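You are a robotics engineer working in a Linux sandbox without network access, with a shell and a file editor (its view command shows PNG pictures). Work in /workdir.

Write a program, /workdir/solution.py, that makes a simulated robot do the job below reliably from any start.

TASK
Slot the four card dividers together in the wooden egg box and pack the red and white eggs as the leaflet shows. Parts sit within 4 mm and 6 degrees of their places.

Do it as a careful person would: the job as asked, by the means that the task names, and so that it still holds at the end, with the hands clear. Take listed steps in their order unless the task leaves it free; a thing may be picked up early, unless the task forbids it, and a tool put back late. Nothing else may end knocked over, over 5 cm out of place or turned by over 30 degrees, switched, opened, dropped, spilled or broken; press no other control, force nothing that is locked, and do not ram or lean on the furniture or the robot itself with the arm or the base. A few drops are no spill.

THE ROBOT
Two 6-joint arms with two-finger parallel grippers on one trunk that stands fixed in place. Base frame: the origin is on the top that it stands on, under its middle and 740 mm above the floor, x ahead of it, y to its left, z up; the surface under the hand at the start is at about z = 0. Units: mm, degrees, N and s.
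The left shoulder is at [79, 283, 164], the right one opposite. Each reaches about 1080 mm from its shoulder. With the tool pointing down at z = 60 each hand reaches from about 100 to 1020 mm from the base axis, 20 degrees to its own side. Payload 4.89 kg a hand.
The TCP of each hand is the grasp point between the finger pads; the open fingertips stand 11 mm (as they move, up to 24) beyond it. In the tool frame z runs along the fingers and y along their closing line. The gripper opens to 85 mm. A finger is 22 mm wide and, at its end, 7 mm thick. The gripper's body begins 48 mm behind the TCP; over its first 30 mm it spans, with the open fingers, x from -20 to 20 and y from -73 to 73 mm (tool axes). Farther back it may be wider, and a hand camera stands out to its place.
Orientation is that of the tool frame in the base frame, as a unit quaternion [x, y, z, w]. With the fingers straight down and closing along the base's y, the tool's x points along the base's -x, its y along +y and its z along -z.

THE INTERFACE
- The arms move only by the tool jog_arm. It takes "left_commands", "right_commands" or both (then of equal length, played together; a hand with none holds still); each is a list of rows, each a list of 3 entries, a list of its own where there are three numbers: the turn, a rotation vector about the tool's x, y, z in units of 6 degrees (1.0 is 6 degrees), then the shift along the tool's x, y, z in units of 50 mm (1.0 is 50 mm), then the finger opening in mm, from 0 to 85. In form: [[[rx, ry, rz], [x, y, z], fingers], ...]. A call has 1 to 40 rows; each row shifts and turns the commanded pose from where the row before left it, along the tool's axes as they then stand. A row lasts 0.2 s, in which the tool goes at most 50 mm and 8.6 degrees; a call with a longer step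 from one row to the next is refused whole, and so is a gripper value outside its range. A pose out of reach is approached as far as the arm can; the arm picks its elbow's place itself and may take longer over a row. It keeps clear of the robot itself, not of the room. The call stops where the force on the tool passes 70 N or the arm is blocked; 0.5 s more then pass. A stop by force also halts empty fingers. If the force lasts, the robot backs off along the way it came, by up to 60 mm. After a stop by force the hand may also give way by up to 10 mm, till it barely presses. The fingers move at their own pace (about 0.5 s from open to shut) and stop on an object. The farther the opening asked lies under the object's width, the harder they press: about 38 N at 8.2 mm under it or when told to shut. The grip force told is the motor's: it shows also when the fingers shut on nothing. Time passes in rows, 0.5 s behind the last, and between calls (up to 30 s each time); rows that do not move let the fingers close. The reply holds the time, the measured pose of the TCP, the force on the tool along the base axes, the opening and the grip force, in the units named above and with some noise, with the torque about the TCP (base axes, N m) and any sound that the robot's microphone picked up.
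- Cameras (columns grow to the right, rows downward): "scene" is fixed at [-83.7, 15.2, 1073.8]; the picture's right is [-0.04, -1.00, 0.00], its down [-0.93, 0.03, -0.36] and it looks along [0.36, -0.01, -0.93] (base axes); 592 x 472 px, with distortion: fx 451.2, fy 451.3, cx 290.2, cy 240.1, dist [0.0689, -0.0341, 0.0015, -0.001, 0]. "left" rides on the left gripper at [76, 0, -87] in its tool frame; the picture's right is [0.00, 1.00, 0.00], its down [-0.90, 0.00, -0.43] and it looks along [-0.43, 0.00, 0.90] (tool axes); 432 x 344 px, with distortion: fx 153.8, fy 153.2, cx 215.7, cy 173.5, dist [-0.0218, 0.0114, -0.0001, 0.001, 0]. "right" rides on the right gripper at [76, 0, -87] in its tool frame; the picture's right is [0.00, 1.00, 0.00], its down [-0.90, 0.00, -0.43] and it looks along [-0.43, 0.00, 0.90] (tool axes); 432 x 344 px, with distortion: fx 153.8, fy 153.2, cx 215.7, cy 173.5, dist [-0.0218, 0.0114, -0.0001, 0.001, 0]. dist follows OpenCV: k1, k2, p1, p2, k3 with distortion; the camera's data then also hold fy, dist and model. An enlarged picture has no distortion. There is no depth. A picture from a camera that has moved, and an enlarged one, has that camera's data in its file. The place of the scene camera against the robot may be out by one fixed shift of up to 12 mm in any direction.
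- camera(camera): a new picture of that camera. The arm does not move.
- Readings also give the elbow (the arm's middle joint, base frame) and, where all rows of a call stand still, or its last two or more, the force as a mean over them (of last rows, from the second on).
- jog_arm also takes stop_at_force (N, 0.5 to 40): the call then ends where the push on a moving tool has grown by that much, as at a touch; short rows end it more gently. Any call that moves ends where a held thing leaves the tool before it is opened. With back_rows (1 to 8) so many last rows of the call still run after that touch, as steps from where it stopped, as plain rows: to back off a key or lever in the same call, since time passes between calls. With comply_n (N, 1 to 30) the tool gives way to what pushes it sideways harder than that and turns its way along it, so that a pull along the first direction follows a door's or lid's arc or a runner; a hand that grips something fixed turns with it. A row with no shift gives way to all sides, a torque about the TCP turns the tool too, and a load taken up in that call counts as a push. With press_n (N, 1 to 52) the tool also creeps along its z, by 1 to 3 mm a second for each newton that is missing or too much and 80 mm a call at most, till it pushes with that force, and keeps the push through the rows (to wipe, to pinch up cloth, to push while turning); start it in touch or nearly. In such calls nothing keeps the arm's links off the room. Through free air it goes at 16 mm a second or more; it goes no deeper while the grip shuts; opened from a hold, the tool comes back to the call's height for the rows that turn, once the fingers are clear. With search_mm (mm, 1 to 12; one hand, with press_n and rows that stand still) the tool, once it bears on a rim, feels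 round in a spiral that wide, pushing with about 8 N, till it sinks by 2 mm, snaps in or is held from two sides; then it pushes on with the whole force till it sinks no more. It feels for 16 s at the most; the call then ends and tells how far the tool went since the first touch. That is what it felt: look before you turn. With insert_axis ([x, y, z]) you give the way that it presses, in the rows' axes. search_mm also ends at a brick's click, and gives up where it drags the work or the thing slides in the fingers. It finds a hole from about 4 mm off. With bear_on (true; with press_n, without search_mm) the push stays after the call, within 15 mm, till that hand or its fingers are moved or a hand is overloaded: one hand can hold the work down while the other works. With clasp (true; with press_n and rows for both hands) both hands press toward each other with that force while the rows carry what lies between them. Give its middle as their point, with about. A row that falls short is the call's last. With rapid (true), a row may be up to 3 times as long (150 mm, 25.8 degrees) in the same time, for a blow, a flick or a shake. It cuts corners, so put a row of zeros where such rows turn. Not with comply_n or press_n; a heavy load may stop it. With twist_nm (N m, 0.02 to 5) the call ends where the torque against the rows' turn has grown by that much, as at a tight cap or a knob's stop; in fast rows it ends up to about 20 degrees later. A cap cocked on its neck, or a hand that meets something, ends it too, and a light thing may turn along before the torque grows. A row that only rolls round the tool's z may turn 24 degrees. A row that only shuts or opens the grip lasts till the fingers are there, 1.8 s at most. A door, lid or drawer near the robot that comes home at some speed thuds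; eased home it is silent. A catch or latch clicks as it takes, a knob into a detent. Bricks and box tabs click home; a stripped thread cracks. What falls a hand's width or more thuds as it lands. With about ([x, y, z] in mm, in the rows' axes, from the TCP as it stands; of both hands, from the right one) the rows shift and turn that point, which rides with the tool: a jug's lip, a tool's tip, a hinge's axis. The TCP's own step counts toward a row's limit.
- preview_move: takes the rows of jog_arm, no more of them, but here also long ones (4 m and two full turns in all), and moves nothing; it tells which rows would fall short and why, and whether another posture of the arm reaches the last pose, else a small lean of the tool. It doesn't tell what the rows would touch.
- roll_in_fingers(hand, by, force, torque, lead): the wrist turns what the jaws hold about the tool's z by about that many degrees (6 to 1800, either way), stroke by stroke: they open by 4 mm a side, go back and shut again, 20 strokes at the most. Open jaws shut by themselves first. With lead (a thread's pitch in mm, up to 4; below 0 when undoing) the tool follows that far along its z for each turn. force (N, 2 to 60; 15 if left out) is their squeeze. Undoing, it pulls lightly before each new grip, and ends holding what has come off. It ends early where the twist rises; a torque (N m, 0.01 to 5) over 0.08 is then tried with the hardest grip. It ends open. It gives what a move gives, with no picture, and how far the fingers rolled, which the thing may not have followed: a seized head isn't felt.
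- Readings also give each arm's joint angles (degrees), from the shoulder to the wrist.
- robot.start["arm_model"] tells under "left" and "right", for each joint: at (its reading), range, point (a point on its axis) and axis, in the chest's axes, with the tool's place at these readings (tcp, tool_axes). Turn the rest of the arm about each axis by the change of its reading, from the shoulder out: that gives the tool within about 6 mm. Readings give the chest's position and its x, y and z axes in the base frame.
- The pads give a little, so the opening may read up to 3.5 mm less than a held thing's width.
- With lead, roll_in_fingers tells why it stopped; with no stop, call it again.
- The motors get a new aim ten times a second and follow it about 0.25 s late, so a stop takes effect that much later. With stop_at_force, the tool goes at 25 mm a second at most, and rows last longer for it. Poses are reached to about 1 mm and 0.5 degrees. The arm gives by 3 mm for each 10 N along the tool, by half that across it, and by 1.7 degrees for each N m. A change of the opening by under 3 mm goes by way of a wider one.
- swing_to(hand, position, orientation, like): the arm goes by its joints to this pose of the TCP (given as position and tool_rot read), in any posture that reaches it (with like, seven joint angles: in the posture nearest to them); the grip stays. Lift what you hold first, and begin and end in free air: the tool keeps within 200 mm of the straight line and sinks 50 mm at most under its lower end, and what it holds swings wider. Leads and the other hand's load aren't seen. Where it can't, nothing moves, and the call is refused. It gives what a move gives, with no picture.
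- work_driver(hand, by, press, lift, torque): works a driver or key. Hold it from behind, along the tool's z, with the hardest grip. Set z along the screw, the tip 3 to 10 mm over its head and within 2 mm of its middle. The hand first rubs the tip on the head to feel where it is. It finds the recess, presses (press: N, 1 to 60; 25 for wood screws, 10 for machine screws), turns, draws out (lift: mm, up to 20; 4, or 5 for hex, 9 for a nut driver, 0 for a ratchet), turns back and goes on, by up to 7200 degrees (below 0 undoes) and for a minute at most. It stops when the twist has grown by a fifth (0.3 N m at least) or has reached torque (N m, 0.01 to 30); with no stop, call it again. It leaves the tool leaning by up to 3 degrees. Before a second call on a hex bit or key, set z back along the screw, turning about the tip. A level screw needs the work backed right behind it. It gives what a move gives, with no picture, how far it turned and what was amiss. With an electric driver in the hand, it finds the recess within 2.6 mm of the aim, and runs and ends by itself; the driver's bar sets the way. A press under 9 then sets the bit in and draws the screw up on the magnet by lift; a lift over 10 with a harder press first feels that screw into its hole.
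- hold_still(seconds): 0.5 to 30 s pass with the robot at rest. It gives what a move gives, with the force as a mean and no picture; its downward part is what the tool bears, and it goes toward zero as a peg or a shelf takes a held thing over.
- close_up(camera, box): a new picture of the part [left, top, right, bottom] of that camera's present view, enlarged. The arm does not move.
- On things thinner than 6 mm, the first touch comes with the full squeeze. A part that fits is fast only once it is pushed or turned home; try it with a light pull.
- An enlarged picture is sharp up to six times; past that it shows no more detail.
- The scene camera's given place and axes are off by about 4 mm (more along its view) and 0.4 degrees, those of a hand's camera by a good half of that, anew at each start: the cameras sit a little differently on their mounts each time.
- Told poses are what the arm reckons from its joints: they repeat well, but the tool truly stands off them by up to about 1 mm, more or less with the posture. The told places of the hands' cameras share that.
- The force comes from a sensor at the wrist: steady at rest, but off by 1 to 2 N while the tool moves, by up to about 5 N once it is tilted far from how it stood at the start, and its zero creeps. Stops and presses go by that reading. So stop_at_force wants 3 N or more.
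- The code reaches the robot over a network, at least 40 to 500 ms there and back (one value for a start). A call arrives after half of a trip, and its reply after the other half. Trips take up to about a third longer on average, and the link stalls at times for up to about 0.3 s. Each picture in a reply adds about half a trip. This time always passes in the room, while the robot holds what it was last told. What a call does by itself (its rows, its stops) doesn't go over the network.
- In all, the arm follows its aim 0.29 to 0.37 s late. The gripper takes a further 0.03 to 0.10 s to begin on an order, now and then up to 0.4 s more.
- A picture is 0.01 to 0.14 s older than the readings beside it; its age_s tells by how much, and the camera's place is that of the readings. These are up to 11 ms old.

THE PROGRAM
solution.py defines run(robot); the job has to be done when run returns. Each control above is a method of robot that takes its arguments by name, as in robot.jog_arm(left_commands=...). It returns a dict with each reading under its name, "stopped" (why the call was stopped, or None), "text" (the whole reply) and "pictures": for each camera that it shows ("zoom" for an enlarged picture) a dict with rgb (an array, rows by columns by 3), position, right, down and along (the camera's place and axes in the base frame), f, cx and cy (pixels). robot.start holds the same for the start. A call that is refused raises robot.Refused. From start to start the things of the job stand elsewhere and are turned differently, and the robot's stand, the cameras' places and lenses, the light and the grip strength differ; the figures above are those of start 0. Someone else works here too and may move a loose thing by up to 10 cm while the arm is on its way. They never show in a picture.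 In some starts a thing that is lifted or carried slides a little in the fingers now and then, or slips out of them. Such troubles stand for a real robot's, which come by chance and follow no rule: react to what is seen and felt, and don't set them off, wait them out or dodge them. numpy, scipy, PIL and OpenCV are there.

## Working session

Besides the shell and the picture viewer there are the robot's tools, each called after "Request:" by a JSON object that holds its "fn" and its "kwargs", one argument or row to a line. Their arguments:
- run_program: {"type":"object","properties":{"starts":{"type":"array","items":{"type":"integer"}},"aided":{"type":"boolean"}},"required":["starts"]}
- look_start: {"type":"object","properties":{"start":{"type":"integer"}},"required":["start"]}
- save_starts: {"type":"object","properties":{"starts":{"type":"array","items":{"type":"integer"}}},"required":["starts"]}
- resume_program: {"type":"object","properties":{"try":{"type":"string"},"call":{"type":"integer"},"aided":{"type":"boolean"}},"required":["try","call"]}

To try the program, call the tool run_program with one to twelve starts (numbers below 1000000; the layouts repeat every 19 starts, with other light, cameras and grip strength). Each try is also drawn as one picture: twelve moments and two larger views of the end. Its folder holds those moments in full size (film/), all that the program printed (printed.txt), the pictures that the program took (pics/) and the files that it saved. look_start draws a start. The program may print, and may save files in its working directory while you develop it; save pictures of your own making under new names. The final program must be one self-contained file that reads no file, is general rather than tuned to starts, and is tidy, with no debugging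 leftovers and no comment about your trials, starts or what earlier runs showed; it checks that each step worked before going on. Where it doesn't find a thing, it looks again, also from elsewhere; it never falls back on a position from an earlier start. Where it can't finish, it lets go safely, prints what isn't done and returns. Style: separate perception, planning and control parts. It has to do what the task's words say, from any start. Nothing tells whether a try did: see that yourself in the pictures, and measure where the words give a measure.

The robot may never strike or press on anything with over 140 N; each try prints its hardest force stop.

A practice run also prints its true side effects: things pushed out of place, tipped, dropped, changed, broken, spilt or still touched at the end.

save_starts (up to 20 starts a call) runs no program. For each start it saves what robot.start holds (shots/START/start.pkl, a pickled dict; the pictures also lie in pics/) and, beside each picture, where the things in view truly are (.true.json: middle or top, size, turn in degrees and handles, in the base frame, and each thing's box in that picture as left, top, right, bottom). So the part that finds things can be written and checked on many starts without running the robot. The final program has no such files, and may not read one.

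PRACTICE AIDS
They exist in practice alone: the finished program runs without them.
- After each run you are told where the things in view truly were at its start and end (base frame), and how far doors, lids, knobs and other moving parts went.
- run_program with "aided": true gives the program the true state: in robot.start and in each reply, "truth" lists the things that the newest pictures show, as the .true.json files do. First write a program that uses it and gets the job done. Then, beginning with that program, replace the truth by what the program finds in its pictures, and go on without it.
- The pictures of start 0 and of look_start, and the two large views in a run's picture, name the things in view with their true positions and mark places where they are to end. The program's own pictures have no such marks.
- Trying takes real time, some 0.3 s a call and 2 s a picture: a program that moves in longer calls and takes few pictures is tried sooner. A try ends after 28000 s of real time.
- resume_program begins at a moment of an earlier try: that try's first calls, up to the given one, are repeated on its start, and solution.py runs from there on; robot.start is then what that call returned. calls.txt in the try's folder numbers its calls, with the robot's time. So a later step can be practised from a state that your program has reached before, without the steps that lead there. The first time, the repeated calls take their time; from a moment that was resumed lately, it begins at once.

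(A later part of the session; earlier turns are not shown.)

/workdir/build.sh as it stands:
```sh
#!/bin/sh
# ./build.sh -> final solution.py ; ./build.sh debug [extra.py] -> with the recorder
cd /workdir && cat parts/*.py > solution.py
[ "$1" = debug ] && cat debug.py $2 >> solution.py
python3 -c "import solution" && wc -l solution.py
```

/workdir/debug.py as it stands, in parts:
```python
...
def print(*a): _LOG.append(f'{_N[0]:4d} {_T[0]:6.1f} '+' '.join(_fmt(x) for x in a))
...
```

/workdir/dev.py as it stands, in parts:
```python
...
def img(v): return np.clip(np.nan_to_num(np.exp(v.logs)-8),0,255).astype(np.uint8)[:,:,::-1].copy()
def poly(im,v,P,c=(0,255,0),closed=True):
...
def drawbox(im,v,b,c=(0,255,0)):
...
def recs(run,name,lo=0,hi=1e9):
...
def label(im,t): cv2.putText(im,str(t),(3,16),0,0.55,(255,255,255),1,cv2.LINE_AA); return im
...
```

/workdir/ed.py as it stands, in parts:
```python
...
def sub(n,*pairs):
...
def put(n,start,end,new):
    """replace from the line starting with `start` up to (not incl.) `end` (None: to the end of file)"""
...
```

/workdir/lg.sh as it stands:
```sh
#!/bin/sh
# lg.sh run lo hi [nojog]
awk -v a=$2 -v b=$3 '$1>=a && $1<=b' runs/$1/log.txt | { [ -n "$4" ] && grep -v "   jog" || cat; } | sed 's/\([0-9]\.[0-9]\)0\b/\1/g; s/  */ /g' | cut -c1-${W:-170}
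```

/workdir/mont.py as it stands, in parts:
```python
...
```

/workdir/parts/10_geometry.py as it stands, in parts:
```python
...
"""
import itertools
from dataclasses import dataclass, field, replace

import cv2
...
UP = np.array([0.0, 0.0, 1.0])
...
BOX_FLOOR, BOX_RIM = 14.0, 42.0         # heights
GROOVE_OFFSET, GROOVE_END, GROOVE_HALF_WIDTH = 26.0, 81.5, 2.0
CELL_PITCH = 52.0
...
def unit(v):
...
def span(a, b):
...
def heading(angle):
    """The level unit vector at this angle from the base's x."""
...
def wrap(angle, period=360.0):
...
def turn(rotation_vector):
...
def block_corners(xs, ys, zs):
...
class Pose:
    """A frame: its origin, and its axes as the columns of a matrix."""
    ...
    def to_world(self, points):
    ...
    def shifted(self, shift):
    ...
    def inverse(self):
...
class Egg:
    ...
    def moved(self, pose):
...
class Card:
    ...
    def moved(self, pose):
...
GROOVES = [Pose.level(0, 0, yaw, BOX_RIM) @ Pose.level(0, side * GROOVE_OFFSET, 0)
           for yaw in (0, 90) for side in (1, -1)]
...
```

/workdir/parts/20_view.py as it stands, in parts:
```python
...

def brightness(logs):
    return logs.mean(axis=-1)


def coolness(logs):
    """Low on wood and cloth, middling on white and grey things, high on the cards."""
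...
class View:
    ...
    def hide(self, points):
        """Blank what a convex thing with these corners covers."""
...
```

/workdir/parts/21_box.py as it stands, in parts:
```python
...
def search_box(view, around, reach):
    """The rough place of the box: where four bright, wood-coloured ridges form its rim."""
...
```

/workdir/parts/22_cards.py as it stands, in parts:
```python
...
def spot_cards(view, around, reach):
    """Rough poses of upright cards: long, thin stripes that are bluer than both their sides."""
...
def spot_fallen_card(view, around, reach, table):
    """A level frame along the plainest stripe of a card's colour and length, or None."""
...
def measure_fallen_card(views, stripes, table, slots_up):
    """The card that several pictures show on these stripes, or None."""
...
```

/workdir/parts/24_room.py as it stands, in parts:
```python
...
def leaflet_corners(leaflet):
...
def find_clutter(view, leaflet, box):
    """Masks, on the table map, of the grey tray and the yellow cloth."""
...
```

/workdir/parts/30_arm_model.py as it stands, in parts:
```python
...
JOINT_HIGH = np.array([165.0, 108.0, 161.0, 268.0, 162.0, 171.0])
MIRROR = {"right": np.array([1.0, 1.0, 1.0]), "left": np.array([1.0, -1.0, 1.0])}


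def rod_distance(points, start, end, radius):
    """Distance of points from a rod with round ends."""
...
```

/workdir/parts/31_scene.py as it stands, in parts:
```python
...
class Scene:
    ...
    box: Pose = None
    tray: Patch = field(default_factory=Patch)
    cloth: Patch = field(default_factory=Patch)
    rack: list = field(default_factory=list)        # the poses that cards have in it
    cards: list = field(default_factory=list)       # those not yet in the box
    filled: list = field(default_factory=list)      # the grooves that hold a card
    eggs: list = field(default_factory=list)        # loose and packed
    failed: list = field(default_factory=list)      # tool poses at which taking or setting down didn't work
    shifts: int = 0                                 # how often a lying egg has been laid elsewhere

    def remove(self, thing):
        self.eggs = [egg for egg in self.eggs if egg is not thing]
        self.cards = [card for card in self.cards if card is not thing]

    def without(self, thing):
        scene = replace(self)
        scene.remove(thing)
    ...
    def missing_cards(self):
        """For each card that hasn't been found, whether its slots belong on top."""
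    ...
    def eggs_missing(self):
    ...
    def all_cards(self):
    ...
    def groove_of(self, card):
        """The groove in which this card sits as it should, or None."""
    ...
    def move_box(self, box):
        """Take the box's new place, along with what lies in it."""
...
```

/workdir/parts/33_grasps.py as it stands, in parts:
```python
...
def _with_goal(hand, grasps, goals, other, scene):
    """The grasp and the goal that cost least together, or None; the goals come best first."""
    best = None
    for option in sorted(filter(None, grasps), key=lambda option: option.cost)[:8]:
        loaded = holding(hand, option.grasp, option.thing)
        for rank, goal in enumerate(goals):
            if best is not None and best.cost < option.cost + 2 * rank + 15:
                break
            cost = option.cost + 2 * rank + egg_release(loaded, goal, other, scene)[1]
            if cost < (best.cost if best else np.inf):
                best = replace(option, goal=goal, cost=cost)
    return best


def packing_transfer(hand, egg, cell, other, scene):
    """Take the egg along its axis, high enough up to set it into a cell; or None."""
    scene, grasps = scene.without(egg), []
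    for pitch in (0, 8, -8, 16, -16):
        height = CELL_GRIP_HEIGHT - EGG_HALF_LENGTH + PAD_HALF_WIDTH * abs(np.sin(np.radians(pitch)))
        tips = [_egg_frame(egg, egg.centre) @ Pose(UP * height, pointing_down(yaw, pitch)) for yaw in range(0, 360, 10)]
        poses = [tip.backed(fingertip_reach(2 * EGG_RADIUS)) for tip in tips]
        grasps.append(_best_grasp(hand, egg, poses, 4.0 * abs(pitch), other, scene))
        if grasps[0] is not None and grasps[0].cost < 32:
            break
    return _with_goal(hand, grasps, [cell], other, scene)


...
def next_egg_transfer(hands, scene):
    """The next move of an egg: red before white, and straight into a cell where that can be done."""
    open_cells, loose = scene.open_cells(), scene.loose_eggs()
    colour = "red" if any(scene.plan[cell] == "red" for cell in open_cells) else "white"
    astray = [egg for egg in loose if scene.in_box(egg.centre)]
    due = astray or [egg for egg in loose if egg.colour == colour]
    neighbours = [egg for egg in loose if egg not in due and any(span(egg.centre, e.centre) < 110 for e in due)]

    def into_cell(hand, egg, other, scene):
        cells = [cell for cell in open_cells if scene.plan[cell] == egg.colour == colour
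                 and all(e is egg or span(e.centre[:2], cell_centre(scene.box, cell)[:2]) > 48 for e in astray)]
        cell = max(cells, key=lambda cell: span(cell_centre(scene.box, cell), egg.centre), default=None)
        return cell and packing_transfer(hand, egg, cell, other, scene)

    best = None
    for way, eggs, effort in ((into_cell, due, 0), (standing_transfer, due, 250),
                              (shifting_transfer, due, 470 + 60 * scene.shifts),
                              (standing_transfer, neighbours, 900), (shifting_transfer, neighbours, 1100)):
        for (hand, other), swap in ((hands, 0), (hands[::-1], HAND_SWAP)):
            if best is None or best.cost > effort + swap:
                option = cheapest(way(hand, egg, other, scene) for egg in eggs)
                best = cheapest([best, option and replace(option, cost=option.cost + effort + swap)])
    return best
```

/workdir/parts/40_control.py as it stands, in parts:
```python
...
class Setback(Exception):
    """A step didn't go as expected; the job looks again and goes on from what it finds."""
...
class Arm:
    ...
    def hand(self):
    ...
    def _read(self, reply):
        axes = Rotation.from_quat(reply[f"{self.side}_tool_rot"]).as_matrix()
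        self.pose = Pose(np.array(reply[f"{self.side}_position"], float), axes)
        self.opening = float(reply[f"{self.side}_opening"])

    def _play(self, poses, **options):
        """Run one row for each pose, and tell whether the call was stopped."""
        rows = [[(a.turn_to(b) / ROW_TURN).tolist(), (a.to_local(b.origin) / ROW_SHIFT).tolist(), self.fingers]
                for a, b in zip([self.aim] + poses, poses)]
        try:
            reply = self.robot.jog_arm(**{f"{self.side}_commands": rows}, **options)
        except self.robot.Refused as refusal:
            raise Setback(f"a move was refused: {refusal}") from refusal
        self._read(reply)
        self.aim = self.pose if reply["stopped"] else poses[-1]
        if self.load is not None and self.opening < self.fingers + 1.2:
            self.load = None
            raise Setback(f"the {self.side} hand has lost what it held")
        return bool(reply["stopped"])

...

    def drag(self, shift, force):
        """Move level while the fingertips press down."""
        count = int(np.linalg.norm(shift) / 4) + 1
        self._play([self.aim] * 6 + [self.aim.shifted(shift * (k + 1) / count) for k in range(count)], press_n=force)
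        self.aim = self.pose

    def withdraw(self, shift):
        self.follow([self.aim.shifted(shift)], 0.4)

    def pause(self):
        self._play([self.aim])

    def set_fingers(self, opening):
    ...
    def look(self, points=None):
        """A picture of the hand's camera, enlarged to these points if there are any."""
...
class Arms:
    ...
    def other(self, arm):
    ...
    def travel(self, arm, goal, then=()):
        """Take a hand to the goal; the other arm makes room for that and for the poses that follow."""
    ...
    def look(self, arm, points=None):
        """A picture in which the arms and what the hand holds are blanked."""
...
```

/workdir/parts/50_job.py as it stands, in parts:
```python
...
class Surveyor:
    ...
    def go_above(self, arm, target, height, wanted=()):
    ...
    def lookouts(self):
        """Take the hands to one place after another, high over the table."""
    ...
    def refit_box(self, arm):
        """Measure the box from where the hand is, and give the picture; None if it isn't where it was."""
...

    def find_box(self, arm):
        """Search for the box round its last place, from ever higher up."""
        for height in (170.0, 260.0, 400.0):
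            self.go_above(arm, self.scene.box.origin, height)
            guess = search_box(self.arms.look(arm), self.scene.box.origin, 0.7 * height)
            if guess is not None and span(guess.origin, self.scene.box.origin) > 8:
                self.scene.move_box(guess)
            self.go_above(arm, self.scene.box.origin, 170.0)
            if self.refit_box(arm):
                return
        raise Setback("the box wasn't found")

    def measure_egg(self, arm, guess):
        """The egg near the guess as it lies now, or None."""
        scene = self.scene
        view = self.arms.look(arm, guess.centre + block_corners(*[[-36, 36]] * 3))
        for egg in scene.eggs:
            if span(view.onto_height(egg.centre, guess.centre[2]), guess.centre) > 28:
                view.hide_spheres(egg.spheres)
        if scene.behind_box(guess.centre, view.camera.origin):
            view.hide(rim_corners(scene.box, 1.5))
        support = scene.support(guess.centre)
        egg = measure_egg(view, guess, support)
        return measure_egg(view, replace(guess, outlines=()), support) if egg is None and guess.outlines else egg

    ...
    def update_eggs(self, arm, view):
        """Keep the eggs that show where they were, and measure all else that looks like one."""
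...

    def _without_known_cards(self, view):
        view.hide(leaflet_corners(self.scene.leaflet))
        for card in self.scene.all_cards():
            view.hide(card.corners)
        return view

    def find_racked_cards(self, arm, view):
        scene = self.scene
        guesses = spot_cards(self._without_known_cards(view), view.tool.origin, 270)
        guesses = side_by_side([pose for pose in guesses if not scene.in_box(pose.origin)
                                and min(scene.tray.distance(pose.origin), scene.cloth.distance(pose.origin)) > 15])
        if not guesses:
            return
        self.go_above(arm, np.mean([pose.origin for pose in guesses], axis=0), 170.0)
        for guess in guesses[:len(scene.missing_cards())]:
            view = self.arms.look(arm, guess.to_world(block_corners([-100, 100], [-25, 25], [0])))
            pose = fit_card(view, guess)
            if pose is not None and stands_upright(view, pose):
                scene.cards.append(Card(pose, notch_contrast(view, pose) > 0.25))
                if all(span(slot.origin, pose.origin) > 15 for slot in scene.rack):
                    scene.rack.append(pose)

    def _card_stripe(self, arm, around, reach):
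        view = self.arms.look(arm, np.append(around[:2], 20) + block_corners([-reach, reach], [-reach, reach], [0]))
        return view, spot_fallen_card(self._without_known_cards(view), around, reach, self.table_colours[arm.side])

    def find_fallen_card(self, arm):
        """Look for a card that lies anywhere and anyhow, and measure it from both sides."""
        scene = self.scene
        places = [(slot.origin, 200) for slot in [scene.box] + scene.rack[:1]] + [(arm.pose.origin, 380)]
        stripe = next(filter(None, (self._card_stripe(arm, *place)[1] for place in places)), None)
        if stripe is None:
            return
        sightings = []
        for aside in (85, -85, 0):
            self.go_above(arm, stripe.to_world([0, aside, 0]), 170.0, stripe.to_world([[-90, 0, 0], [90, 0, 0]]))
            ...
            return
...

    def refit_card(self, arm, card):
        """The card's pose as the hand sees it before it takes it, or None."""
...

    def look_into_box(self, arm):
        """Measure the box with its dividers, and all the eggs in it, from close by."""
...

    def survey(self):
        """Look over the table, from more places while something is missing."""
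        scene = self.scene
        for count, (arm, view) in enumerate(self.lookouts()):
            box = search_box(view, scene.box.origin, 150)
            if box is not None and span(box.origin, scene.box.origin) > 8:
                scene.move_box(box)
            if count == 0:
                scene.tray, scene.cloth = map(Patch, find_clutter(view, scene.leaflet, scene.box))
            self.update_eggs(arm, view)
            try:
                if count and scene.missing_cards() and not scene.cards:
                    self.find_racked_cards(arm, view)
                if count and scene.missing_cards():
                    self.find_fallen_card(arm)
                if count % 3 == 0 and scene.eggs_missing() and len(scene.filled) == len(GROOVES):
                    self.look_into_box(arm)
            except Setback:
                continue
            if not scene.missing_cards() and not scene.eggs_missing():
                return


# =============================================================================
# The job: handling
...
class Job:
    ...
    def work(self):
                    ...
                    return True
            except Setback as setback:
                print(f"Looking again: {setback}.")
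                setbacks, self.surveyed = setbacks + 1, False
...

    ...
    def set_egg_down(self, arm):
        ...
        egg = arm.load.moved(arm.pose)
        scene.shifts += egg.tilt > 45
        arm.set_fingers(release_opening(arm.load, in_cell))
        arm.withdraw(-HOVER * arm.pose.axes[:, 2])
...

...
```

```bash
cd /workdir && cat > losses.py <<'EOF'
import glob,re,sys,collections
tot=collections.Counter()
for f in sorted(glob.glob(f'runs/{sys.argv[1]}_start*/log.txt')):
    kind=None
    for l in open(f):
        l=re.sub(' +',' ',l.strip())
        if '_transfer =>' in l and 'None' not in l:
            m=re.search(r'g<.*?( l(\d+))?>',l); lean=int(m.group(2) or 0)
            kind=('card' if 'next_card' in l else 'cell' if '-> (' in l else 'stand' if re.search(r'-> .* t0',l) else 'shift')+str(lean if 'next_card' in l or '-> (' in l else ''); n=0; grip=None
        if ' jog ' in l and kind:
            t=l.replace(' STOP','').split()
            if grip is None and t[4]=='1' and float(t[-1])>3: grip=(t[-2],t[-1],re.search(r'F \(.*?, .*?, (.*?)\)',l).group(1)); tot[kind]+=1; n=0
            n+=1
        if 'has lost' in l: print(f.split('/')[1],l.split()[0],kind,grip,'jogs after grip',n)
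print(sorted(tot.items()))
EOF
python3 losses.py '01[489]'; W=150 ./lg.sh 019_start58 92 103 | grep -v "notch" | cut -c1-140;  W=170 ./lg.sh 019_start58 155 167
```

```text
014_start20 180 card10 ('2.70', '20.40', '0.70') jogs after grip 3
014_start25 288 cell49 ('41.00', '16.30', '0.10') jogs after grip 3
014_start30 306 cell0 ('42.40', '33.60', '0.10') jogs after grip 4
014_start30 323 cell0 ('40.50', '21.90', '2.20') jogs after grip 5
014_start32 192 cell0 ('40.80', '14.40', '0.00') jogs after grip 3
014_start32 310 cell0 ('42.00', '15.00', '0.00') jogs after grip 5
014_start33 292 cell16 ('39.70', '21.30', '3.80') jogs after grip 4
014_start35 200 cell0 ('40.30', '19.10', '0.50') jogs after grip 5
018_start47 358 cell8 ('40.40', '18.60', '0.50') jogs after grip 4
018_start48 252 cell16 ('36.80', '6.30', '0.40') jogs after grip 5
018_start50 181 cell0 ('40.50', '23.60', '0.30') jogs after grip 4
019_start47 321 cell0 ('41.60', '20.30', '3.00') jogs after grip 4
019_start48 244 cell16 ('40.70', '15.30', '0.40') jogs after grip 3
019_start48 368 cell16 ('40.50', '14.50', '0.60') jogs after grip 4
019_start50 181 cell0 ('40.50', '24.00', '-0.20') jogs after grip 4
019_start58 100 card10 ('2.70', '24.20', '0.50') jogs after grip 3
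019_start58 221 card0 ('2.70', '24.40', '0.90') jogs after grip 4
019_start64 349 cell0 ('41.40', '24.00', '-0.10') jogs after grip 5
019_start68 214 cell16 ('40.00', '15.00', '4.70') jogs after grip 3
019_start68 229 cell16 ('40.00', '15.30', '3.00') jogs after grip 3
019_start68 365 cell8 ('41.20', '21.70', '3.00') jogs after grip 3
[('card0', 107), ('card10', 25), ('card11', 1), ('card20', 11), ('card30', 3), ('cell0', 280), ('cell16', 25), ('cell45', 1), ('cell48', 2), ('cell49', 1), ('cell57', 1), ('cell8', 35), ('shift', 72), ('stand', 51)]
 92 146.1 fit_box => <[252.4 40. 0.2] y-90.1>
 92 146.1 card_rise => [0.1 0.3]
 92 146.1 # take_card
 92 146.1 next_card_transfer => left card<[186.6 287.4 36. ] y104.5>U g<[187.7 283.3 48. ] y-75.5 l10> o20 -> <[ 0. -26. 42.] y0.0> c48
 94 150.4 jog l 9 (190.5, 273.7, 102.0) F (0.7, 0.2, 0.0) M (-0.02, 0.08, 0.01) 20.1 0.1 
 95 150.4 fit_card <[186.6 287.4 36. ] y104.5> => <[187. 287.5 36. ] y104.6>
 96 152.7 jog l 2 (190.3, 275.4, 92.3) F (0.2, 0.2, 0.1) M (-0.01, 0.02, 0.01) 20.1 0.1 
 97 155.9 jog l 11 6.0 (188.4, 282.9, 49.0) F (0.3, 0.0, 0.4) M (-0.02, 0.03, 0.01) 20.1 0.1 
 98 157.3 jog l 1 (188.3, 283.0, 49.0) F (0.1, -0.2, 0.5) M (0.02, 0.0, -0.01) 2.7 24.2 
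 99 158.6 jog l 1 (188.3, 283.0, 49.0) F (0.2, 0.0, 0.6) M (-0.01, 0.03, 0.0) 2.7 23.5 
 100 160.7 jog l 5 (188.1, 283.0, 63.5) F (0.9, -0.4, 0.1) M (0.06, 0.13, 0.01) 0.0 23.3 
 100 160.7 Looking again: the left hand has lost what it held.
 100 160.7 # survey
 102 162.5 jog l 18 (188.1, 283.0, 63.4) F (0.6, -0.2, 0.0) M (0.02, 0.07, 0.0) 0.0 22.9 STOP
 102 162.5 !! (stopped in row 1 (left hand): the held thing left the tool; the commanded pose is now the measured one)
 103 163.8 jog l 1 (188.1, 283.0, 63.4) F (0.4, -0.4, -0.1) M (0.05, 0.04, 0.01) 0.0 23.0 
 155 235.4 spot_fallen_card 115 => <[279.9 39.3 20. ] y90.0>
 155 235.4 measure_fallen_card => card<[277.5 39. 44.1] y90.2>U c[277.6 39. 30.1] pitch0 top1
 155 235.4 # take_card
 155 235.4 next_card_transfer => None
 155 235.4 # drag_card
 155 235.4 card_drag => (<[277.6 39. 66.5] y105.0>, [86.5 50.2 0. ])
 157 242.6 jog r 18 (450.3, -470.2, 430.6) F (1.0, 0.1, -0.3) M (-0.06, 0.16, 0.01) 85.2 0.0 
 159 247.2 jog l 15 (277.3, 39.3, 96.3) F (0.1, 0.3, 0.2) M (-0.03, -0.01, -0.02) 0.0 23.5 
 160 250.9 jog l 24 4.0 (277.7, 38.7, 65.7) F (0.3, 0.4, 0.8) M (-0.06, 0.04, -0.02) 0.0 18.8 STOP
 161 258.4 jog l 32 (362.1, 88.0, 58.6) F (-7.2, -2.9, 7.9) M (-0.03, 0.02, -0.05) 0.0 22.9 
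 162 261.0 jog l 7 (363.3, 88.7, 106.2) F (0.2, 0.3, -0.2) M (-0.05, 0.02, -0.01) 0.0 23.1 
 162 261.0 # survey
 164 265.3 jog l 14 (450.7, 339.3, 430.1) F (-0.2, 0.1, -0.3) M (-0.02, -0.04, -0.02) 0.0 23.0 
 166 269.0 jog r 11 (338.4, -169.8, 440.9) F (0.3, -0.1, 0.5) M (-0.01, 0.04, 0.0) 85.2 0.1 
 167 269.0 search_box => <[295.2 57.9 0. ] y-1.0>
```

```bash
cd /workdir && cat parts/21_box.py && cat > t1.py <<'EOF'
from dev import *
ims=[]
for k,a,r in recs('019_start58','search_box',100,175):
    im=img(a[0]); 
    if r: drawbox(im,a[0],r)
    ims.append(label(im,k[1]))
cv2.imwrite('tmp/a.png',np.vstack([np.hstack(ims[:2]),np.hstack(ims[2:4])]))
EOF
python3 t1.py
```

```text
# =============================================================================
# Perception: the box, and the hand cameras' mounts measured on it
# =============================================================================

EDGE_PIECES = np.outer([-1, 1], [6.0, 17.0, 35.0, 46.0, 57.0, 68.0]).ravel()     # along a wall, clear of the grooves


def search_box(view, around, reach):
    """The rough place of the box: where four bright, wood-coloured ridges form its rim."""
    step = 2.5
    steps = np.arange(-reach - 100, reach + 100, step)
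    points = grid(steps, steps, BOX_RIM)
    wood = coolness(view.table_colour())
    middle = (BOX_OUTER + BOX_INNER) / 2 / step
    best_score, best = 0.3, None
    for yaw in np.arange(-45.0, 45.0, 2.0):
        frame = Pose.level(around[0], around[1], yaw)
        logs = view.sample(frame.to_world(points))
        light = logs[..., 0] + logs[..., 1]
        wooden = coolness(logs) < wood + 0.2
        walls = []
        for axis, sign in itertools.product((0, 1), (1, -1)):
            inner = shifted(light, -sign, axis) - shifted(light, -4 * sign, axis)
            outer = shifted(light, sign, axis) - shifted(light, 4 * sign, axis)
            ridge = np.nan_to_num(np.clip(inner / 0.3, -1, 1) * 0.6 + np.clip(outer / 0.3, 0, 1) * 0.4) * wooden
            walls.append(shifted(along_mean(ridge, 2 * BOX_INNER / step, 1 - axis), sign * middle, axis))
        score = (np.mean(walls, axis=0) + np.min(walls, axis=0)) / 2
        place = np.unravel_index(score.argmax(), score.shape)
        if score[place] > best_score:
            best_score, best = score[place], Pose.level(*frame.to_world(points[place])[:2], yaw)
    return best


def along_grain(view, box):
    """The box's frame with x along the grain of its empty floor."""
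    steps = np.arange(-48.0, 48.1, 3.0)
    floor = coolness(view.sample(box.to_world(grid(steps, steps, BOX_FLOOR))))
    stripes = [np.nansum(np.abs(np.diff(seen_mean(floor, axis)[::4]))) for axis in (0, 1)]
    return box if stripes[0] > stripes[1] else box @ Pose.level(0, 0, -90)


def edge_slopes(view, frame, edge, offsets):
    """For each piece of a wall's or divider's top edge, how much the picture looks like that edge at these offsets."""
    step = offsets[1] - offsets[0]
    alongs = (EDGE_PIECES[:, None] + np.linspace(-5.5, 5.5, 23)).ravel()
    logs = view.sample(frame.to_world(grid(edge + offsets, alongs, BOX_RIM))).reshape(len(offsets), -1, 23, 3)
    logs = seen_mean(logs, 2, 0.8)
    colours = np.exp(logs - seen_mean(logs, 0, 0.1))
    blur = max(0.3, 0.7 * view.pixel_size(frame.origin)) / step
    slopes = ndimage.gaussian_filter1d(colours, blur, axis=0, order=1, truncate=2.5).T / step
    if edge < BOX_INNER:
        return 0.5 * np.sign(edge - GROOVE_OFFSET) * (slopes[0] - slopes[2])
    brighter = slopes[:2].mean(axis=0)
    if edge == BOX_OUTER:
        return np.maximum(-brighter, 0.4 * brighter)
    card_beyond = shifted(coolness(logs), 1.5 / step, 0).T > seen_mean(coolness(logs).ravel(), 0, 0.0) + 0.25
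    return brighter * ~card_beyond


def box_edges(view, box, reach, divided=False):
    """The pieces of the box's top edges in sight, as wall number, distance from the middle and place seen (or NaN)."""
    step = 0.2
    offsets = np.arange(-reach - 5, reach + 5, step)
    frames = [box @ Pose.level(0, 0, 90 * wall) for wall in range(4)]
    pieces, slopes = [], []
    for wall, frame in enumerate(frames):
        far_side = np.sign(GROOVE_OFFSET - frame.to_local(view.camera.origin)[0]) * CARD_THICKNESS / 2
        for edge in [BOX_INNER, BOX_OUTER] + divided * [GROOVE_OFFSET + far_side]:
            pieces += [(wall, edge, along) for along in EDGE_PIECES]
            slopes += list(edge_slopes(view, frame, edge, offsets))
    walls, edges, alongs = np.array(pieces).T
    votes = np.tanh(np.fmax(slopes, 0) / 0.15) * np.where(edges == BOX_OUTER, 0.5, 1.0)[:, None]
    signs = np.where(walls < 2, 1, -1)

    shifts = np.arange(-reach, reach, step)
    best_score, expected = -1.0, None
    for twist, growth in itertools.product(np.linspace(-0.04, 0.04, 21), np.linspace(-0.06, 0.06, 21)):
        moves = signs[:, None] * shifts + (growth * edges - twist * alongs)[:, None]
        indices = np.clip(np.round((moves - offsets[0]) / step).astype(int), 0, len(offsets) - 1)
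        gains = np.take_along_axis(votes, indices, axis=1)
        totals = np.array([gains[walls % 2 == pair].sum(axis=0) for pair in (0, 1)])
        if totals.max(axis=1).sum() > best_score:
            best_score = totals.max(axis=1).sum()
            expected = indices[np.arange(len(walls)), totals.argmax(axis=1)[walls.astype(int) % 2]]

    found = []
    for (wall, edge, along), slope, index in zip(pieces, slopes, expected):
        low = max(index - 6, 0)
        if np.isfinite(slope[low:index + 7]).all():
            peak = low + int(slope[low:index + 7].argmax())
            plain = abs(peak - index) < 6 and slope[peak] > (0.035 if edge == BOX_OUTER else 0.09)
            offset = offsets[0] + step * peak_place(slope, peak) if plain else np.nan
            found.append([wall, edge, *frames[wall].to_world([edge + offset, along, BOX_RIM])])
    return np.array(found).reshape(-1, 5)


def edge_misfit(edges, view, camera, box):
    """How far the places seen lie off the box's edges if the picture was taken from this camera pose."""
    sight = view.camera.to_local(edges[:, 2:]) @ camera.axes.T
    points = box.to_local(camera.origin + sight * (box.origin[2] + BOX_RIM - camera.origin[2]) / sight[:, 2:])
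    angles = edges[:, 0] * np.pi / 2
    return np.nan_to_num(points[:, 0] * np.cos(angles) + points[:, 1] * np.sin(angles) - edges[:, 1], nan=1.5)


def fit_box(view, guess, divided=False, height_play=0.5):
    """The exact pose of the box from a close picture, or None if it isn't near the guess."""
    edges = box_edges(view, guess, 16.0, divided)

    def residuals(values):
        return np.append(edge_misfit(edges, view, view.camera, Pose.level(*values)), 0.4 * values[3] / height_play)

    fit = least_squares(residuals, [*guess.origin[:2], guess.yaw, 0.0])
    fit = least_squares(residuals, fit.x, loss="cauchy", f_scale=0.3)
    play = np.where(edges[:, 1] < BOX_INNER, GROOVE_HALF_WIDTH - CARD_THICKNESS / 2, 0.0)
    good = np.abs(fit.fun[:-1]) < np.minimum(0.35 + play + 0.4 * view.pixel_size(guess.origin), 1.4)
    weights = np.where(edges[:, 1] == BOX_OUTER, 0.3, 1.0)
    ways = edges[:, 0].astype(int) % 2
    agreeing, in_sight = np.bincount(ways, weights * good, 2), np.bincount(ways, weights, 2)
    parts = [(edges[:, 0] == wall) & ((play > 0) == divider) for wall in range(4) for divider in (False, True)]
    if any((weights[part] == 1).sum() >= 6 and good[part].mean() < 0.25 for part in parts):
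        return None
    return Pose.level(*fit.x) if (agreeing >= np.maximum(6, 0.55 * in_sight)).all() else None


def fit_mount(views, boxes, mount):
    """The camera's pose on the tool that makes pictures from several sides agree on one box."""
    edges = [box_edges(view, box, 1.0) for view, box in zip(views, boxes)]
    edges = [pieces[np.isfinite(pieces[:, 2])] for pieces in edges]

    def corrected(values):
        return mount @ Pose(values[:3], turn(values[3:6]))

    def residuals(values):
        box = Pose.level(*values[6:])
        misfits = [edge_misfit(e, view, view.tool @ corrected(values), box) for e, view in zip(edges, views)]
        return np.concatenate(misfits + [values[:3] * 0.1, values[3:6], values[9:] * 0.5])

    start = np.r_[np.zeros(6), np.mean([box.origin[:2] for box in boxes], axis=0), boxes[0].yaw, 0.0]
    fit = least_squares(residuals, start, loss="soft_l1", f_scale=0.3)
    return corrected(fit.x), Pose.level(*fit.x[6:]), float(np.percentile(np.abs(fit.fun), 80))
```

View /workdir/tmp/a.png

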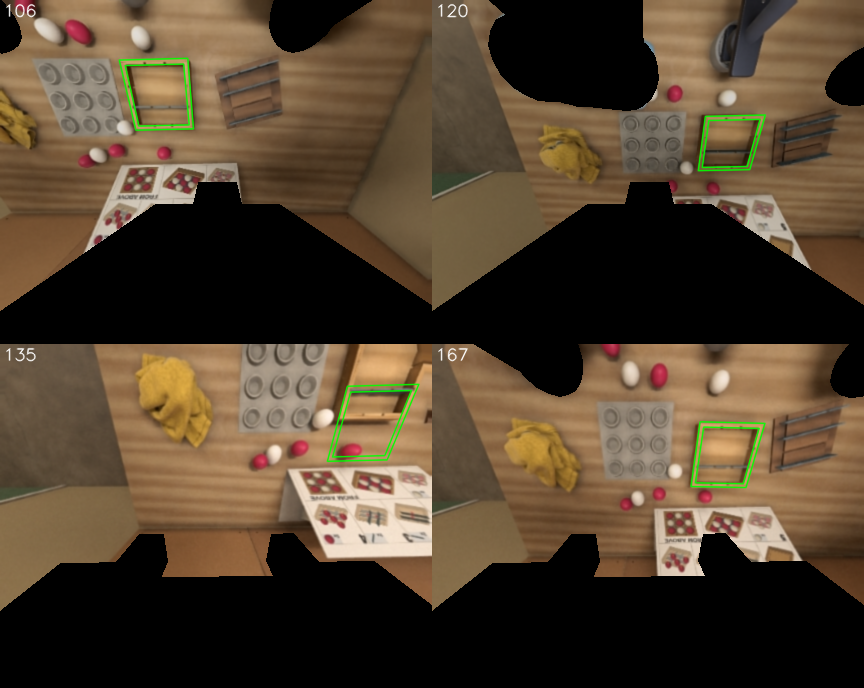

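```bash
cd /workdir && W=150 ./lg.sh 019_start58 106 245 n | grep -E "fallen" | cut -c1-120; cat > t1.py <<'EOF'
from dev import *
ims=[]
for k,a,r in recs('019_start58','spot_fallen_card',100,125):
    im=img(a[0]); 
    if r: poly(im,a[0],r.to_world([[-80,0,0],[80,0,0]]))
    ims.append(label(cv2.resize(im,(432,344)),k[1]))
ims=ims[:6]; ims+=[ims[0]*0]*(6-len(ims))
cv2.imwrite('tmp/a.png',np.vstack([np.hstack(ims[:3]),np.hstack(ims[3:6])]))
EOF
python3 t1.py
```

```text
 121 187.1 spot_fallen_card 200 => <[44.7 94.7 20. ] y100.0>
 124 193.0 spot_fallen_card 115 => <[17.8 -3.6 20. ] y176.0>
 127 196.8 spot_fallen_card 115 => <[-58.7 4.5 20. ] y8.0>
 130 200.1 spot_fallen_card 115 => <[ 4.7 -20.3 20. ] y0.0>
 130 200.1 measure_fallen_card => None
 146 209.6 spot_fallen_card 200 => <[274.9 59.3 20. ] y90.0>
 149 226.1 spot_fallen_card 115 => <[279.9 41.8 20. ] y90.0>
 152 231.0 spot_fallen_card 115 => <[272.4 41.8 20. ] y90.0>
 155 235.4 spot_fallen_card 115 => <[279.9 39.3 20. ] y90.0>
 155 235.4 measure_fallen_card => card<[277.5 39. 44.1] y90.2>U c[277.6 39. 30.1] pitch0 top1
 181 274.7 spot_fallen_card 200 => None
 182 274.7 spot_fallen_card 200 => <[184.8 290.9 20. ] y104.0>
 185 288.7 spot_fallen_card 115 => <[187.2 291.5 20. ] y102.0>
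 188 292.5 spot_fallen_card 115 => <[184.8 290.9 20. ] y106.0>
 191 295.9 spot_fallen_card 115 => <[187.8 289.1 20. ] y104.0>
 191 295.9 measure_fallen_card => card<[186.4 287.4 40. ] y104.9>U c[186.5 287.6 26. ] pitch1 top1
 194 302.3 refit_fallen_card card<[186.4 287.4 40. ] y104.9>U c[186.5 287.6 26. ] pitch1 top1 => <[186.7 287.9 40. ] y10
 235 359.4 spot_fallen_card 200 => None
 236 359.4 spot_fallen_card 200 => <[308.5 321.8 20. ] y104.0>
 239 374.2 spot_fallen_card 115 => <[312.1 317.5 20. ] y104.0>
 242 378.9 spot_fallen_card 115 => <[304.2 318.1 20. ] y104.0>
 245 382.8 spot_fallen_card 115 => <[308.5 321.8 20. ] y104.0>
 245 382.8 measure_fallen_card => card<[308.6 318.5 39.4] y104.7>D c[308.4 318.6 25.4] pitch0 top1
```

View /workdir/tmp/a.png

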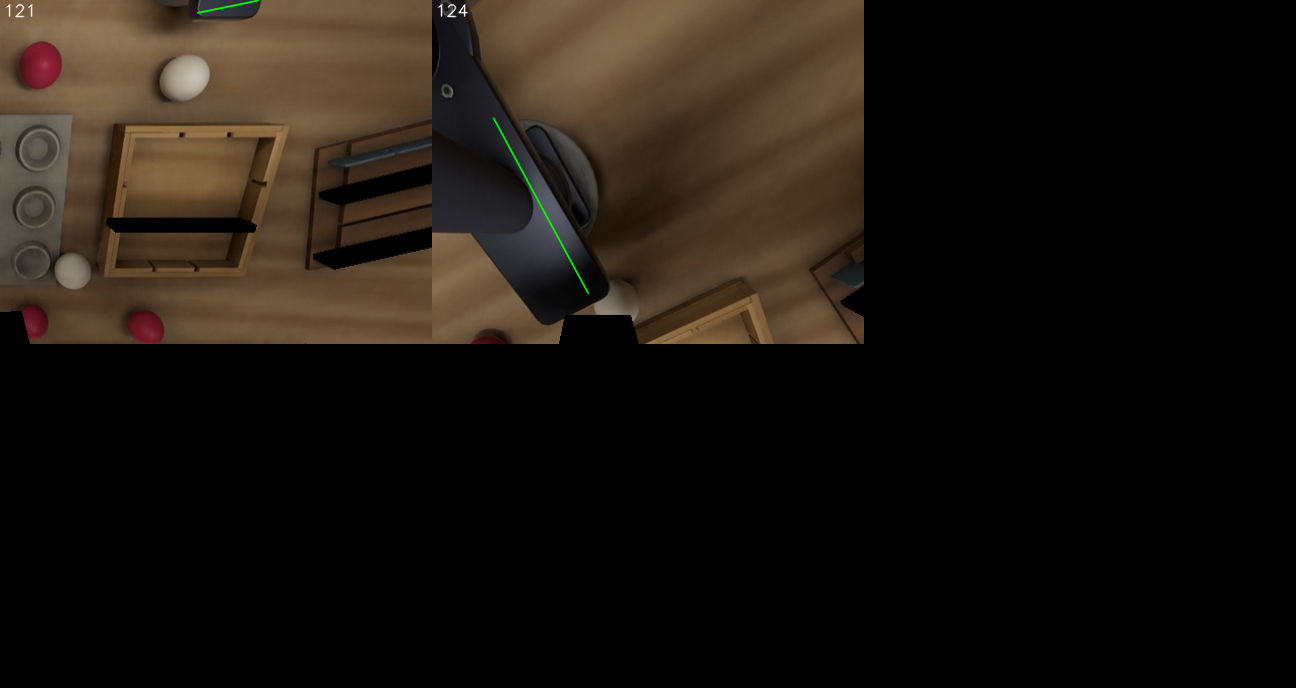

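```bash
cd /workdir && cat > t1.py <<'EOF'
from ed import *
put(50,"    def find_box(self, arm):","    def measure_egg(self, arm, guess):",'''    def confirm_box(self, arm, guess):
        """Measure the box from above a rough guess, and tell whether it is there; its old place stands if not."""
        known = self.scene.box
        self.go_above(arm, guess.origin, 170.0)
        if span(guess.origin, known.origin) > 8 or abs(wrap(guess.yaw - known.yaw, 90)) > 2.5:
            self.scene.move_box(guess)
        if self.refit_box(arm):
            return True
        self.scene.move_box(known)
        return False

    def find_box(self, arm):
        """Search for the box round its last place, from ever higher up."""
        known = self.scene.box
        for height in (170.0, 260.0, 400.0):
            self.go_above(arm, known.origin, height)
            if self.confirm_box(arm, search_box(self.arms.look(arm), known.origin, 0.7 * height) or known):
                return
        raise Setback("the box wasn't found")

''')
sub(50,('''    def _without_known_cards(self, view):
        view.hide(leaflet_corners(self.scene.leaflet))
        for card in self.scene.all_cards():
            view.hide(card.corners)
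        return view
''','''    def _without_lookalikes(self, view):
        """Blank all that could be taken for a card that is still missing."""
        for corners in [leaflet_corners(self.scene.leaflet), *POST_BLOCKS]:
            view.hide(corners)
        for card in self.scene.all_cards():
            view.hide(card.corners)
        return view
'''),("spot_cards(self._without_known_cards(view)","spot_cards(self._without_lookalikes(view)"),
("spot_fallen_card(self._without_known_cards(view)","spot_fallen_card(self._without_lookalikes(view)"))
put(50,"    def find_fallen_card(self, arm):","    def refit_card(",'''    def _card_on(self, arm, stripe):
        """The card that lies on this stripe, measured from both sides; or None."""
        sightings = []
        for aside in (85, -85, 0):
            self.go_above(arm, stripe.to_world([0, aside, 0]), 170.0, stripe.to_world([[-90, 0, 0], [90, 0, 0]]))
            view, seen = self._card_stripe(arm, stripe.origin, 115)
            if seen is not None:
                sightings.append((view, seen))
        if len(sightings) < 2:
            return None
        return measure_fallen_card(*zip(*sightings), self.table_colours[arm.side], self.scene.missing_cards()[0])

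    def find_fallen_card(self, arm):
        """Look for a card that lies anywhere and anyhow: round the box, round the rack and below the hand."""
        scene, stripes = self.scene, []
        for place in [(slot.origin, 200) for slot in [scene.box] + scene.rack[:1]] + [(arm.pose.origin, 380)]:
            _, stripe = self._card_stripe(arm, *place)
            if stripe is not None and all(span(stripe.origin, other.origin) > 50 for other in stripes):
                stripes.append(stripe)
        card = next(filter(None, (self._card_on(arm, stripe) for stripe in stripes)), None)
        if card is not None and scene.groove_of(card):
            scene.filled.append(scene.groove_of(card))
        elif card is not None:
            scene.cards.append(card)

''')
put(50,"    def survey(self):","# =====",'''    def survey(self):
        """Look over the table, from more places while something is missing."""
        scene = self.scene
        for count, (arm, view) in enumerate(self.lookouts()):
            box = search_box(view, scene.box.origin, 150)
            if box is not None and span(box.origin, scene.box.origin) > 10:
                with suppress(Setback):
                    self.confirm_box(arm, box)
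                    self.arms.travel(arm, view.tool)
            if count == 0:
                scene.tray, scene.cloth = map(Patch, find_clutter(view, scene.leaflet, scene.box))
            self.update_eggs(arm, view)
            with suppress(Setback):
                if count and scene.missing_cards() and not scene.cards:
                    self.find_racked_cards(arm, view)
                if count and scene.missing_cards():
                    self.find_fallen_card(arm)
                if count % 3 == 0 and scene.eggs_missing() and len(scene.filled) == len(GROOVES):
                    self.look_into_box(arm)
            if not scene.missing_cards() and not scene.eggs_missing():
                return


''')
sub(50,("        scene.shifts += egg.tilt > 45\n","        scene.detours = 0 if in_cell else scene.detours + 1\n"))
sub(10,("import itertools\n","import itertools\nfrom contextlib import suppress\n"),
("GROOVE_OFFSET, GROOVE_END, GROOVE_HALF_WIDTH = 26.0, 81.5, 2.0","GROOVE_OFFSET, GROOVE_HALF_WIDTH = 26.0, 2.0"))
sub(20,("def brightness(logs):\n    return logs.mean(axis=-1)\n\n\n",""))
sub(30,('''np.array([1.0, -1.0, 1.0])}
''','''np.array([1.0, -1.0, 1.0])}
POST_BLOCKS = [block_corners([-52, 52], [-52, 52], [0, 50]), block_corners([-76, 76], [-38, 38], [85, 115]),
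               np.concatenate([block_corners([x - 22, x + 22], [-22, 22], [z]) for x, z in ((-8, 110), (-105, 400))])]
'''))
sub(31,("    shifts: int = 0                                 # how often a lying egg has been laid elsewhere","    detours: int = 0                                # eggs set down on the table since the last one was packed"))
sub(33,("poses, 4.0 * abs(pitch), other, scene))","poses, 26.0 * (pitch / 8) ** 4, other, scene))"),
("""(standing_transfer, due, 250),
                              (shifting_transfer, due, 470 + 60 * scene.shifts),
                              (standing_transfer, neighbours, 900), (shifting_transfer, neighbours, 1100)):""",
"""(standing_transfer, due, detour),
                              (shifting_transfer, due, 1.6 * detour + 70),
                              (standing_transfer, neighbours, 3.6 * detour),
                              (shifting_transfer, neighbours, 4.4 * detour)):"""),
("    best = None\n    for way, eggs, effort","    best, detour = None, 250 + 100 * scene.detours\n    for way, eggs, effort"))
sub(40,('''        self.opening = float(reply[f"{self.side}_opening"])
''','''        self.opening = float(reply[f"{self.side}_opening"])
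        self.force = np.array(reply[f"{self.side}_wrist_force"], float)
'''),
('''            self.load = None
            raise Setback(f"the {self.side} hand has lost''','''            self.set_fingers(self.fingers + 8)
            raise Setback(f"the {self.side} hand has lost'''))
put(40,"    def drag(self, shift, force):","    def withdraw(",'''    def drag(self, shift, force):
        """Move level, stretch by stretch, while the fingertips press down; stop where that is resisted."""
        stretches = int(np.ceil(np.linalg.norm(shift) / 13))
        for _ in range(stretches):
            self._play([self.aim.shifted(shift * share / stretches) for share in (0, 0, 0, 0.3, 0.6, 1)], press_n=force)
            self.aim = replace(self.aim, origin=np.append(self.aim.origin[:2], self.pose.origin[2]))
            if self.force @ unit(shift) < -force:
                break
        self.aim = self.pose

''')
EOF
python3 t1.py; ./build.sh debug; W=200 ./lg.sh 017_start2 354 356; grep -h "jog" runs/01[57]_start*/log.txt | grep -B1 -A2 "24 4.0" | cut -c1-110 | sed 's/  */ /g' | head -24
```

```text
2641 solution.py
 354 438.9 jog l 24 4.0 (424.7, 213.8, 26.6) F (0.2, 0.2, 0.2) M (-0.04, 0.0, 0.01) 0.0 27.4 STOP
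 355 442.2 jog l 13 (435.5, 191.4, 26.6) F (-1.5, 0.8, 2.8) M (0.04, 0.0, 0.03) 0.0 26.7 
 356 444.4 jog l 7 (434.9, 191.5, 75.5) F (0.4, -0.8, -1.1) M (0.11, 0.06, 0.01) 0.0 29.8 
 356 444.4 # survey
 216 241.6 jog l 7 (194.90, 224.40, 72.30) F (-0.30, 0.10, 0.50) M (0.00, -0.05, -0.04) 0.00 26.90 
 217 244.8 jog l 24 4.00 (194.90, 224.40, 42.90) F (0.40, 0.30, 0.60) M (-0.04, 0.04, -0.01) 0.00 24.20 ST
 218 248.1 jog l 13 (183.40, 201.70, 42.80) F (-0.10, 2.40, 3.30) M (-0.09, 0.02, -0.02) 0.00 24.10 
 219 250.1 jog l 7 (183.40, 201.60, 92.20) F (0.00, 0.40, -0.40) M (-0.05, -0.01, -0.03) 0.00 27.40 
--
 256 276.3 jog l 6 (190.50, 212.30, 72.10) F (-0.30, 0.40, 0.20) M (-0.07, -0.05, -0.01) 0.00 28.30 
 257 279.5 jog l 24 4.00 (191.10, 212.10, 42.90) F (0.20, 0.20, 0.50) M (-0.05, -0.03, -0.01) 0.00 24.50 S
 258 282.8 jog l 13 (204.70, 190.90, 42.90) F (-0.20, 2.00, 2.80) M (-0.14, 0.02, -0.02) 0.00 23.60 
 259 284.8 jog l 7 (204.70, 191.10, 91.90) F (-0.20, 0.80, -0.30) M (-0.10, -0.01, -0.02) 0.00 27.50 
--
 297 311.3 jog l 6 (194.30, 206.50, 72.80) F (0.20, 0.50, 0.10) M (-0.07, 0.03, -0.02) 0.00 27.30 
 298 314.7 jog l 24 4.00 (194.60, 206.20, 42.80) F (-0.10, 0.40, 1.10) M (-0.06, -0.02, -0.01) 0.00 23.90 
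 299 317.7 jog l 13 (177.50, 214.00, 42.90) F (1.40, -0.30, 3.50) M (-0.08, 0.01, -0.01) 0.00 24.00 
 300 319.8 jog l 7 (176.80, 214.60, 91.80) F (0.60, 0.70, -0.40) M (-0.07, 0.08, -0.01) 0.00 27.50 
--
 353 435.5 jog l 7 (424.30, 214.00, 56.90) F (0.10, -0.40, 0.30) M (0.03, 0.01, 0.02) 0.00 29.60 
 354 438.9 jog l 24 4.00 (424.70, 213.80, 26.60) F (0.20, 0.20, 0.20) M (-0.04, 0.00, 0.01) 0.00 27.40 STO
 355 442.2 jog l 13 (435.50, 191.40, 26.60) F (-1.50, 0.80, 2.80) M (0.04, 0.00, 0.03) 0.00 26.70 
 356 444.4 jog l 7 (434.90, 191.50, 75.50) F (0.40, -0.80, -1.10) M (0.11, 0.06, 0.01) 0.00 29.80 
--
 301 427.7 jog l 8 (475.50, 490.70, 58.70) F (1.00, -1.10, 0.00) M (0.13, 0.13, -0.02) 0.00 22.80 
 302 431.2 jog l 24 4.00 (475.60, 491.00, 29.00) F (0.40, -1.60, 1.10) M (0.18, 0.04, -0.05) 0.00 19.90 ST
 303 434.7 jog l 13 (494.00, 507.60, 29.30) F (0.20, -0.70, 0.10) M (0.09, 0.01, -0.06) 0.00 22.70 
 304 437.0 jog l 7 (495.00, 507.50, 79.10) F (0.40, -1.20, 0.20) M (0.14, 0.04, -0.05) 0.00 22.80 
```

```bash
cd /workdir && cat > t1.py <<'EOF'
from ed import *
sub(40,("            self.aim = replace(self.aim, origin=np.append(self.aim.origin[:2], self.pose.origin[2]))\n",""),
("            self._play([self.aim.shifted(shift * share / stretches) for share in (0, 0, 0, 0.3, 0.6, 1)], press_n=force)\n",
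"            poses = [self.aim.shifted(shift * share / stretches) for share in (0, 0, 0, 0.3, 0.6, 1)]\n            self._play(poses, press_n=force)\n"))
sub(50,("            except Setback as setback:\n                print(f\"Looking again","            except (Setback, ValueError) as setback:      # a fit raises the latter if it has too little to go on\n                print(f\"Looking again"))
EOF
python3 t1.py; cat > tmp/movebox.py <<'EOF'

# pretend that the box and the rack were moved
_rng=np.random.default_rng(); _C=[0]
def _jolt(p):
    return Pose(p.origin+_rng.uniform(25,100)*heading(_rng.uniform(0,360)),turn(UP*_rng.uniform(-15,15))@p.axes)
_pick0=Job._pick
def _pick1(self,arm,transfer,w,s):
    _pick0(self,arm,transfer,w,s); _C[0]+=1
    if _C[0] in (2,4,7,11):
        arm.withdraw(UP*70); old=self.scene.box; self.scene.move_box(_jolt(old)); print('jolt',old,self.scene.box)
Job._pick=_pick1
_seat0=Job.check_seat
def _seat1(self,arm,groove):
    _seat0(self,arm,groove); sc=self.scene
    if len(sc.filled)==2:
        T=_jolt(sc.rack[0])@sc.rack[0].inverse(); sc.rack=[T@p for p in sc.rack]; sc.cards=[c.moved(T) for c in sc.cards]; print('jolt rack')
Job.check_seat=_seat1
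EOF
./build.sh debug tmp/movebox.py
```

```text
2658 solution.py
```

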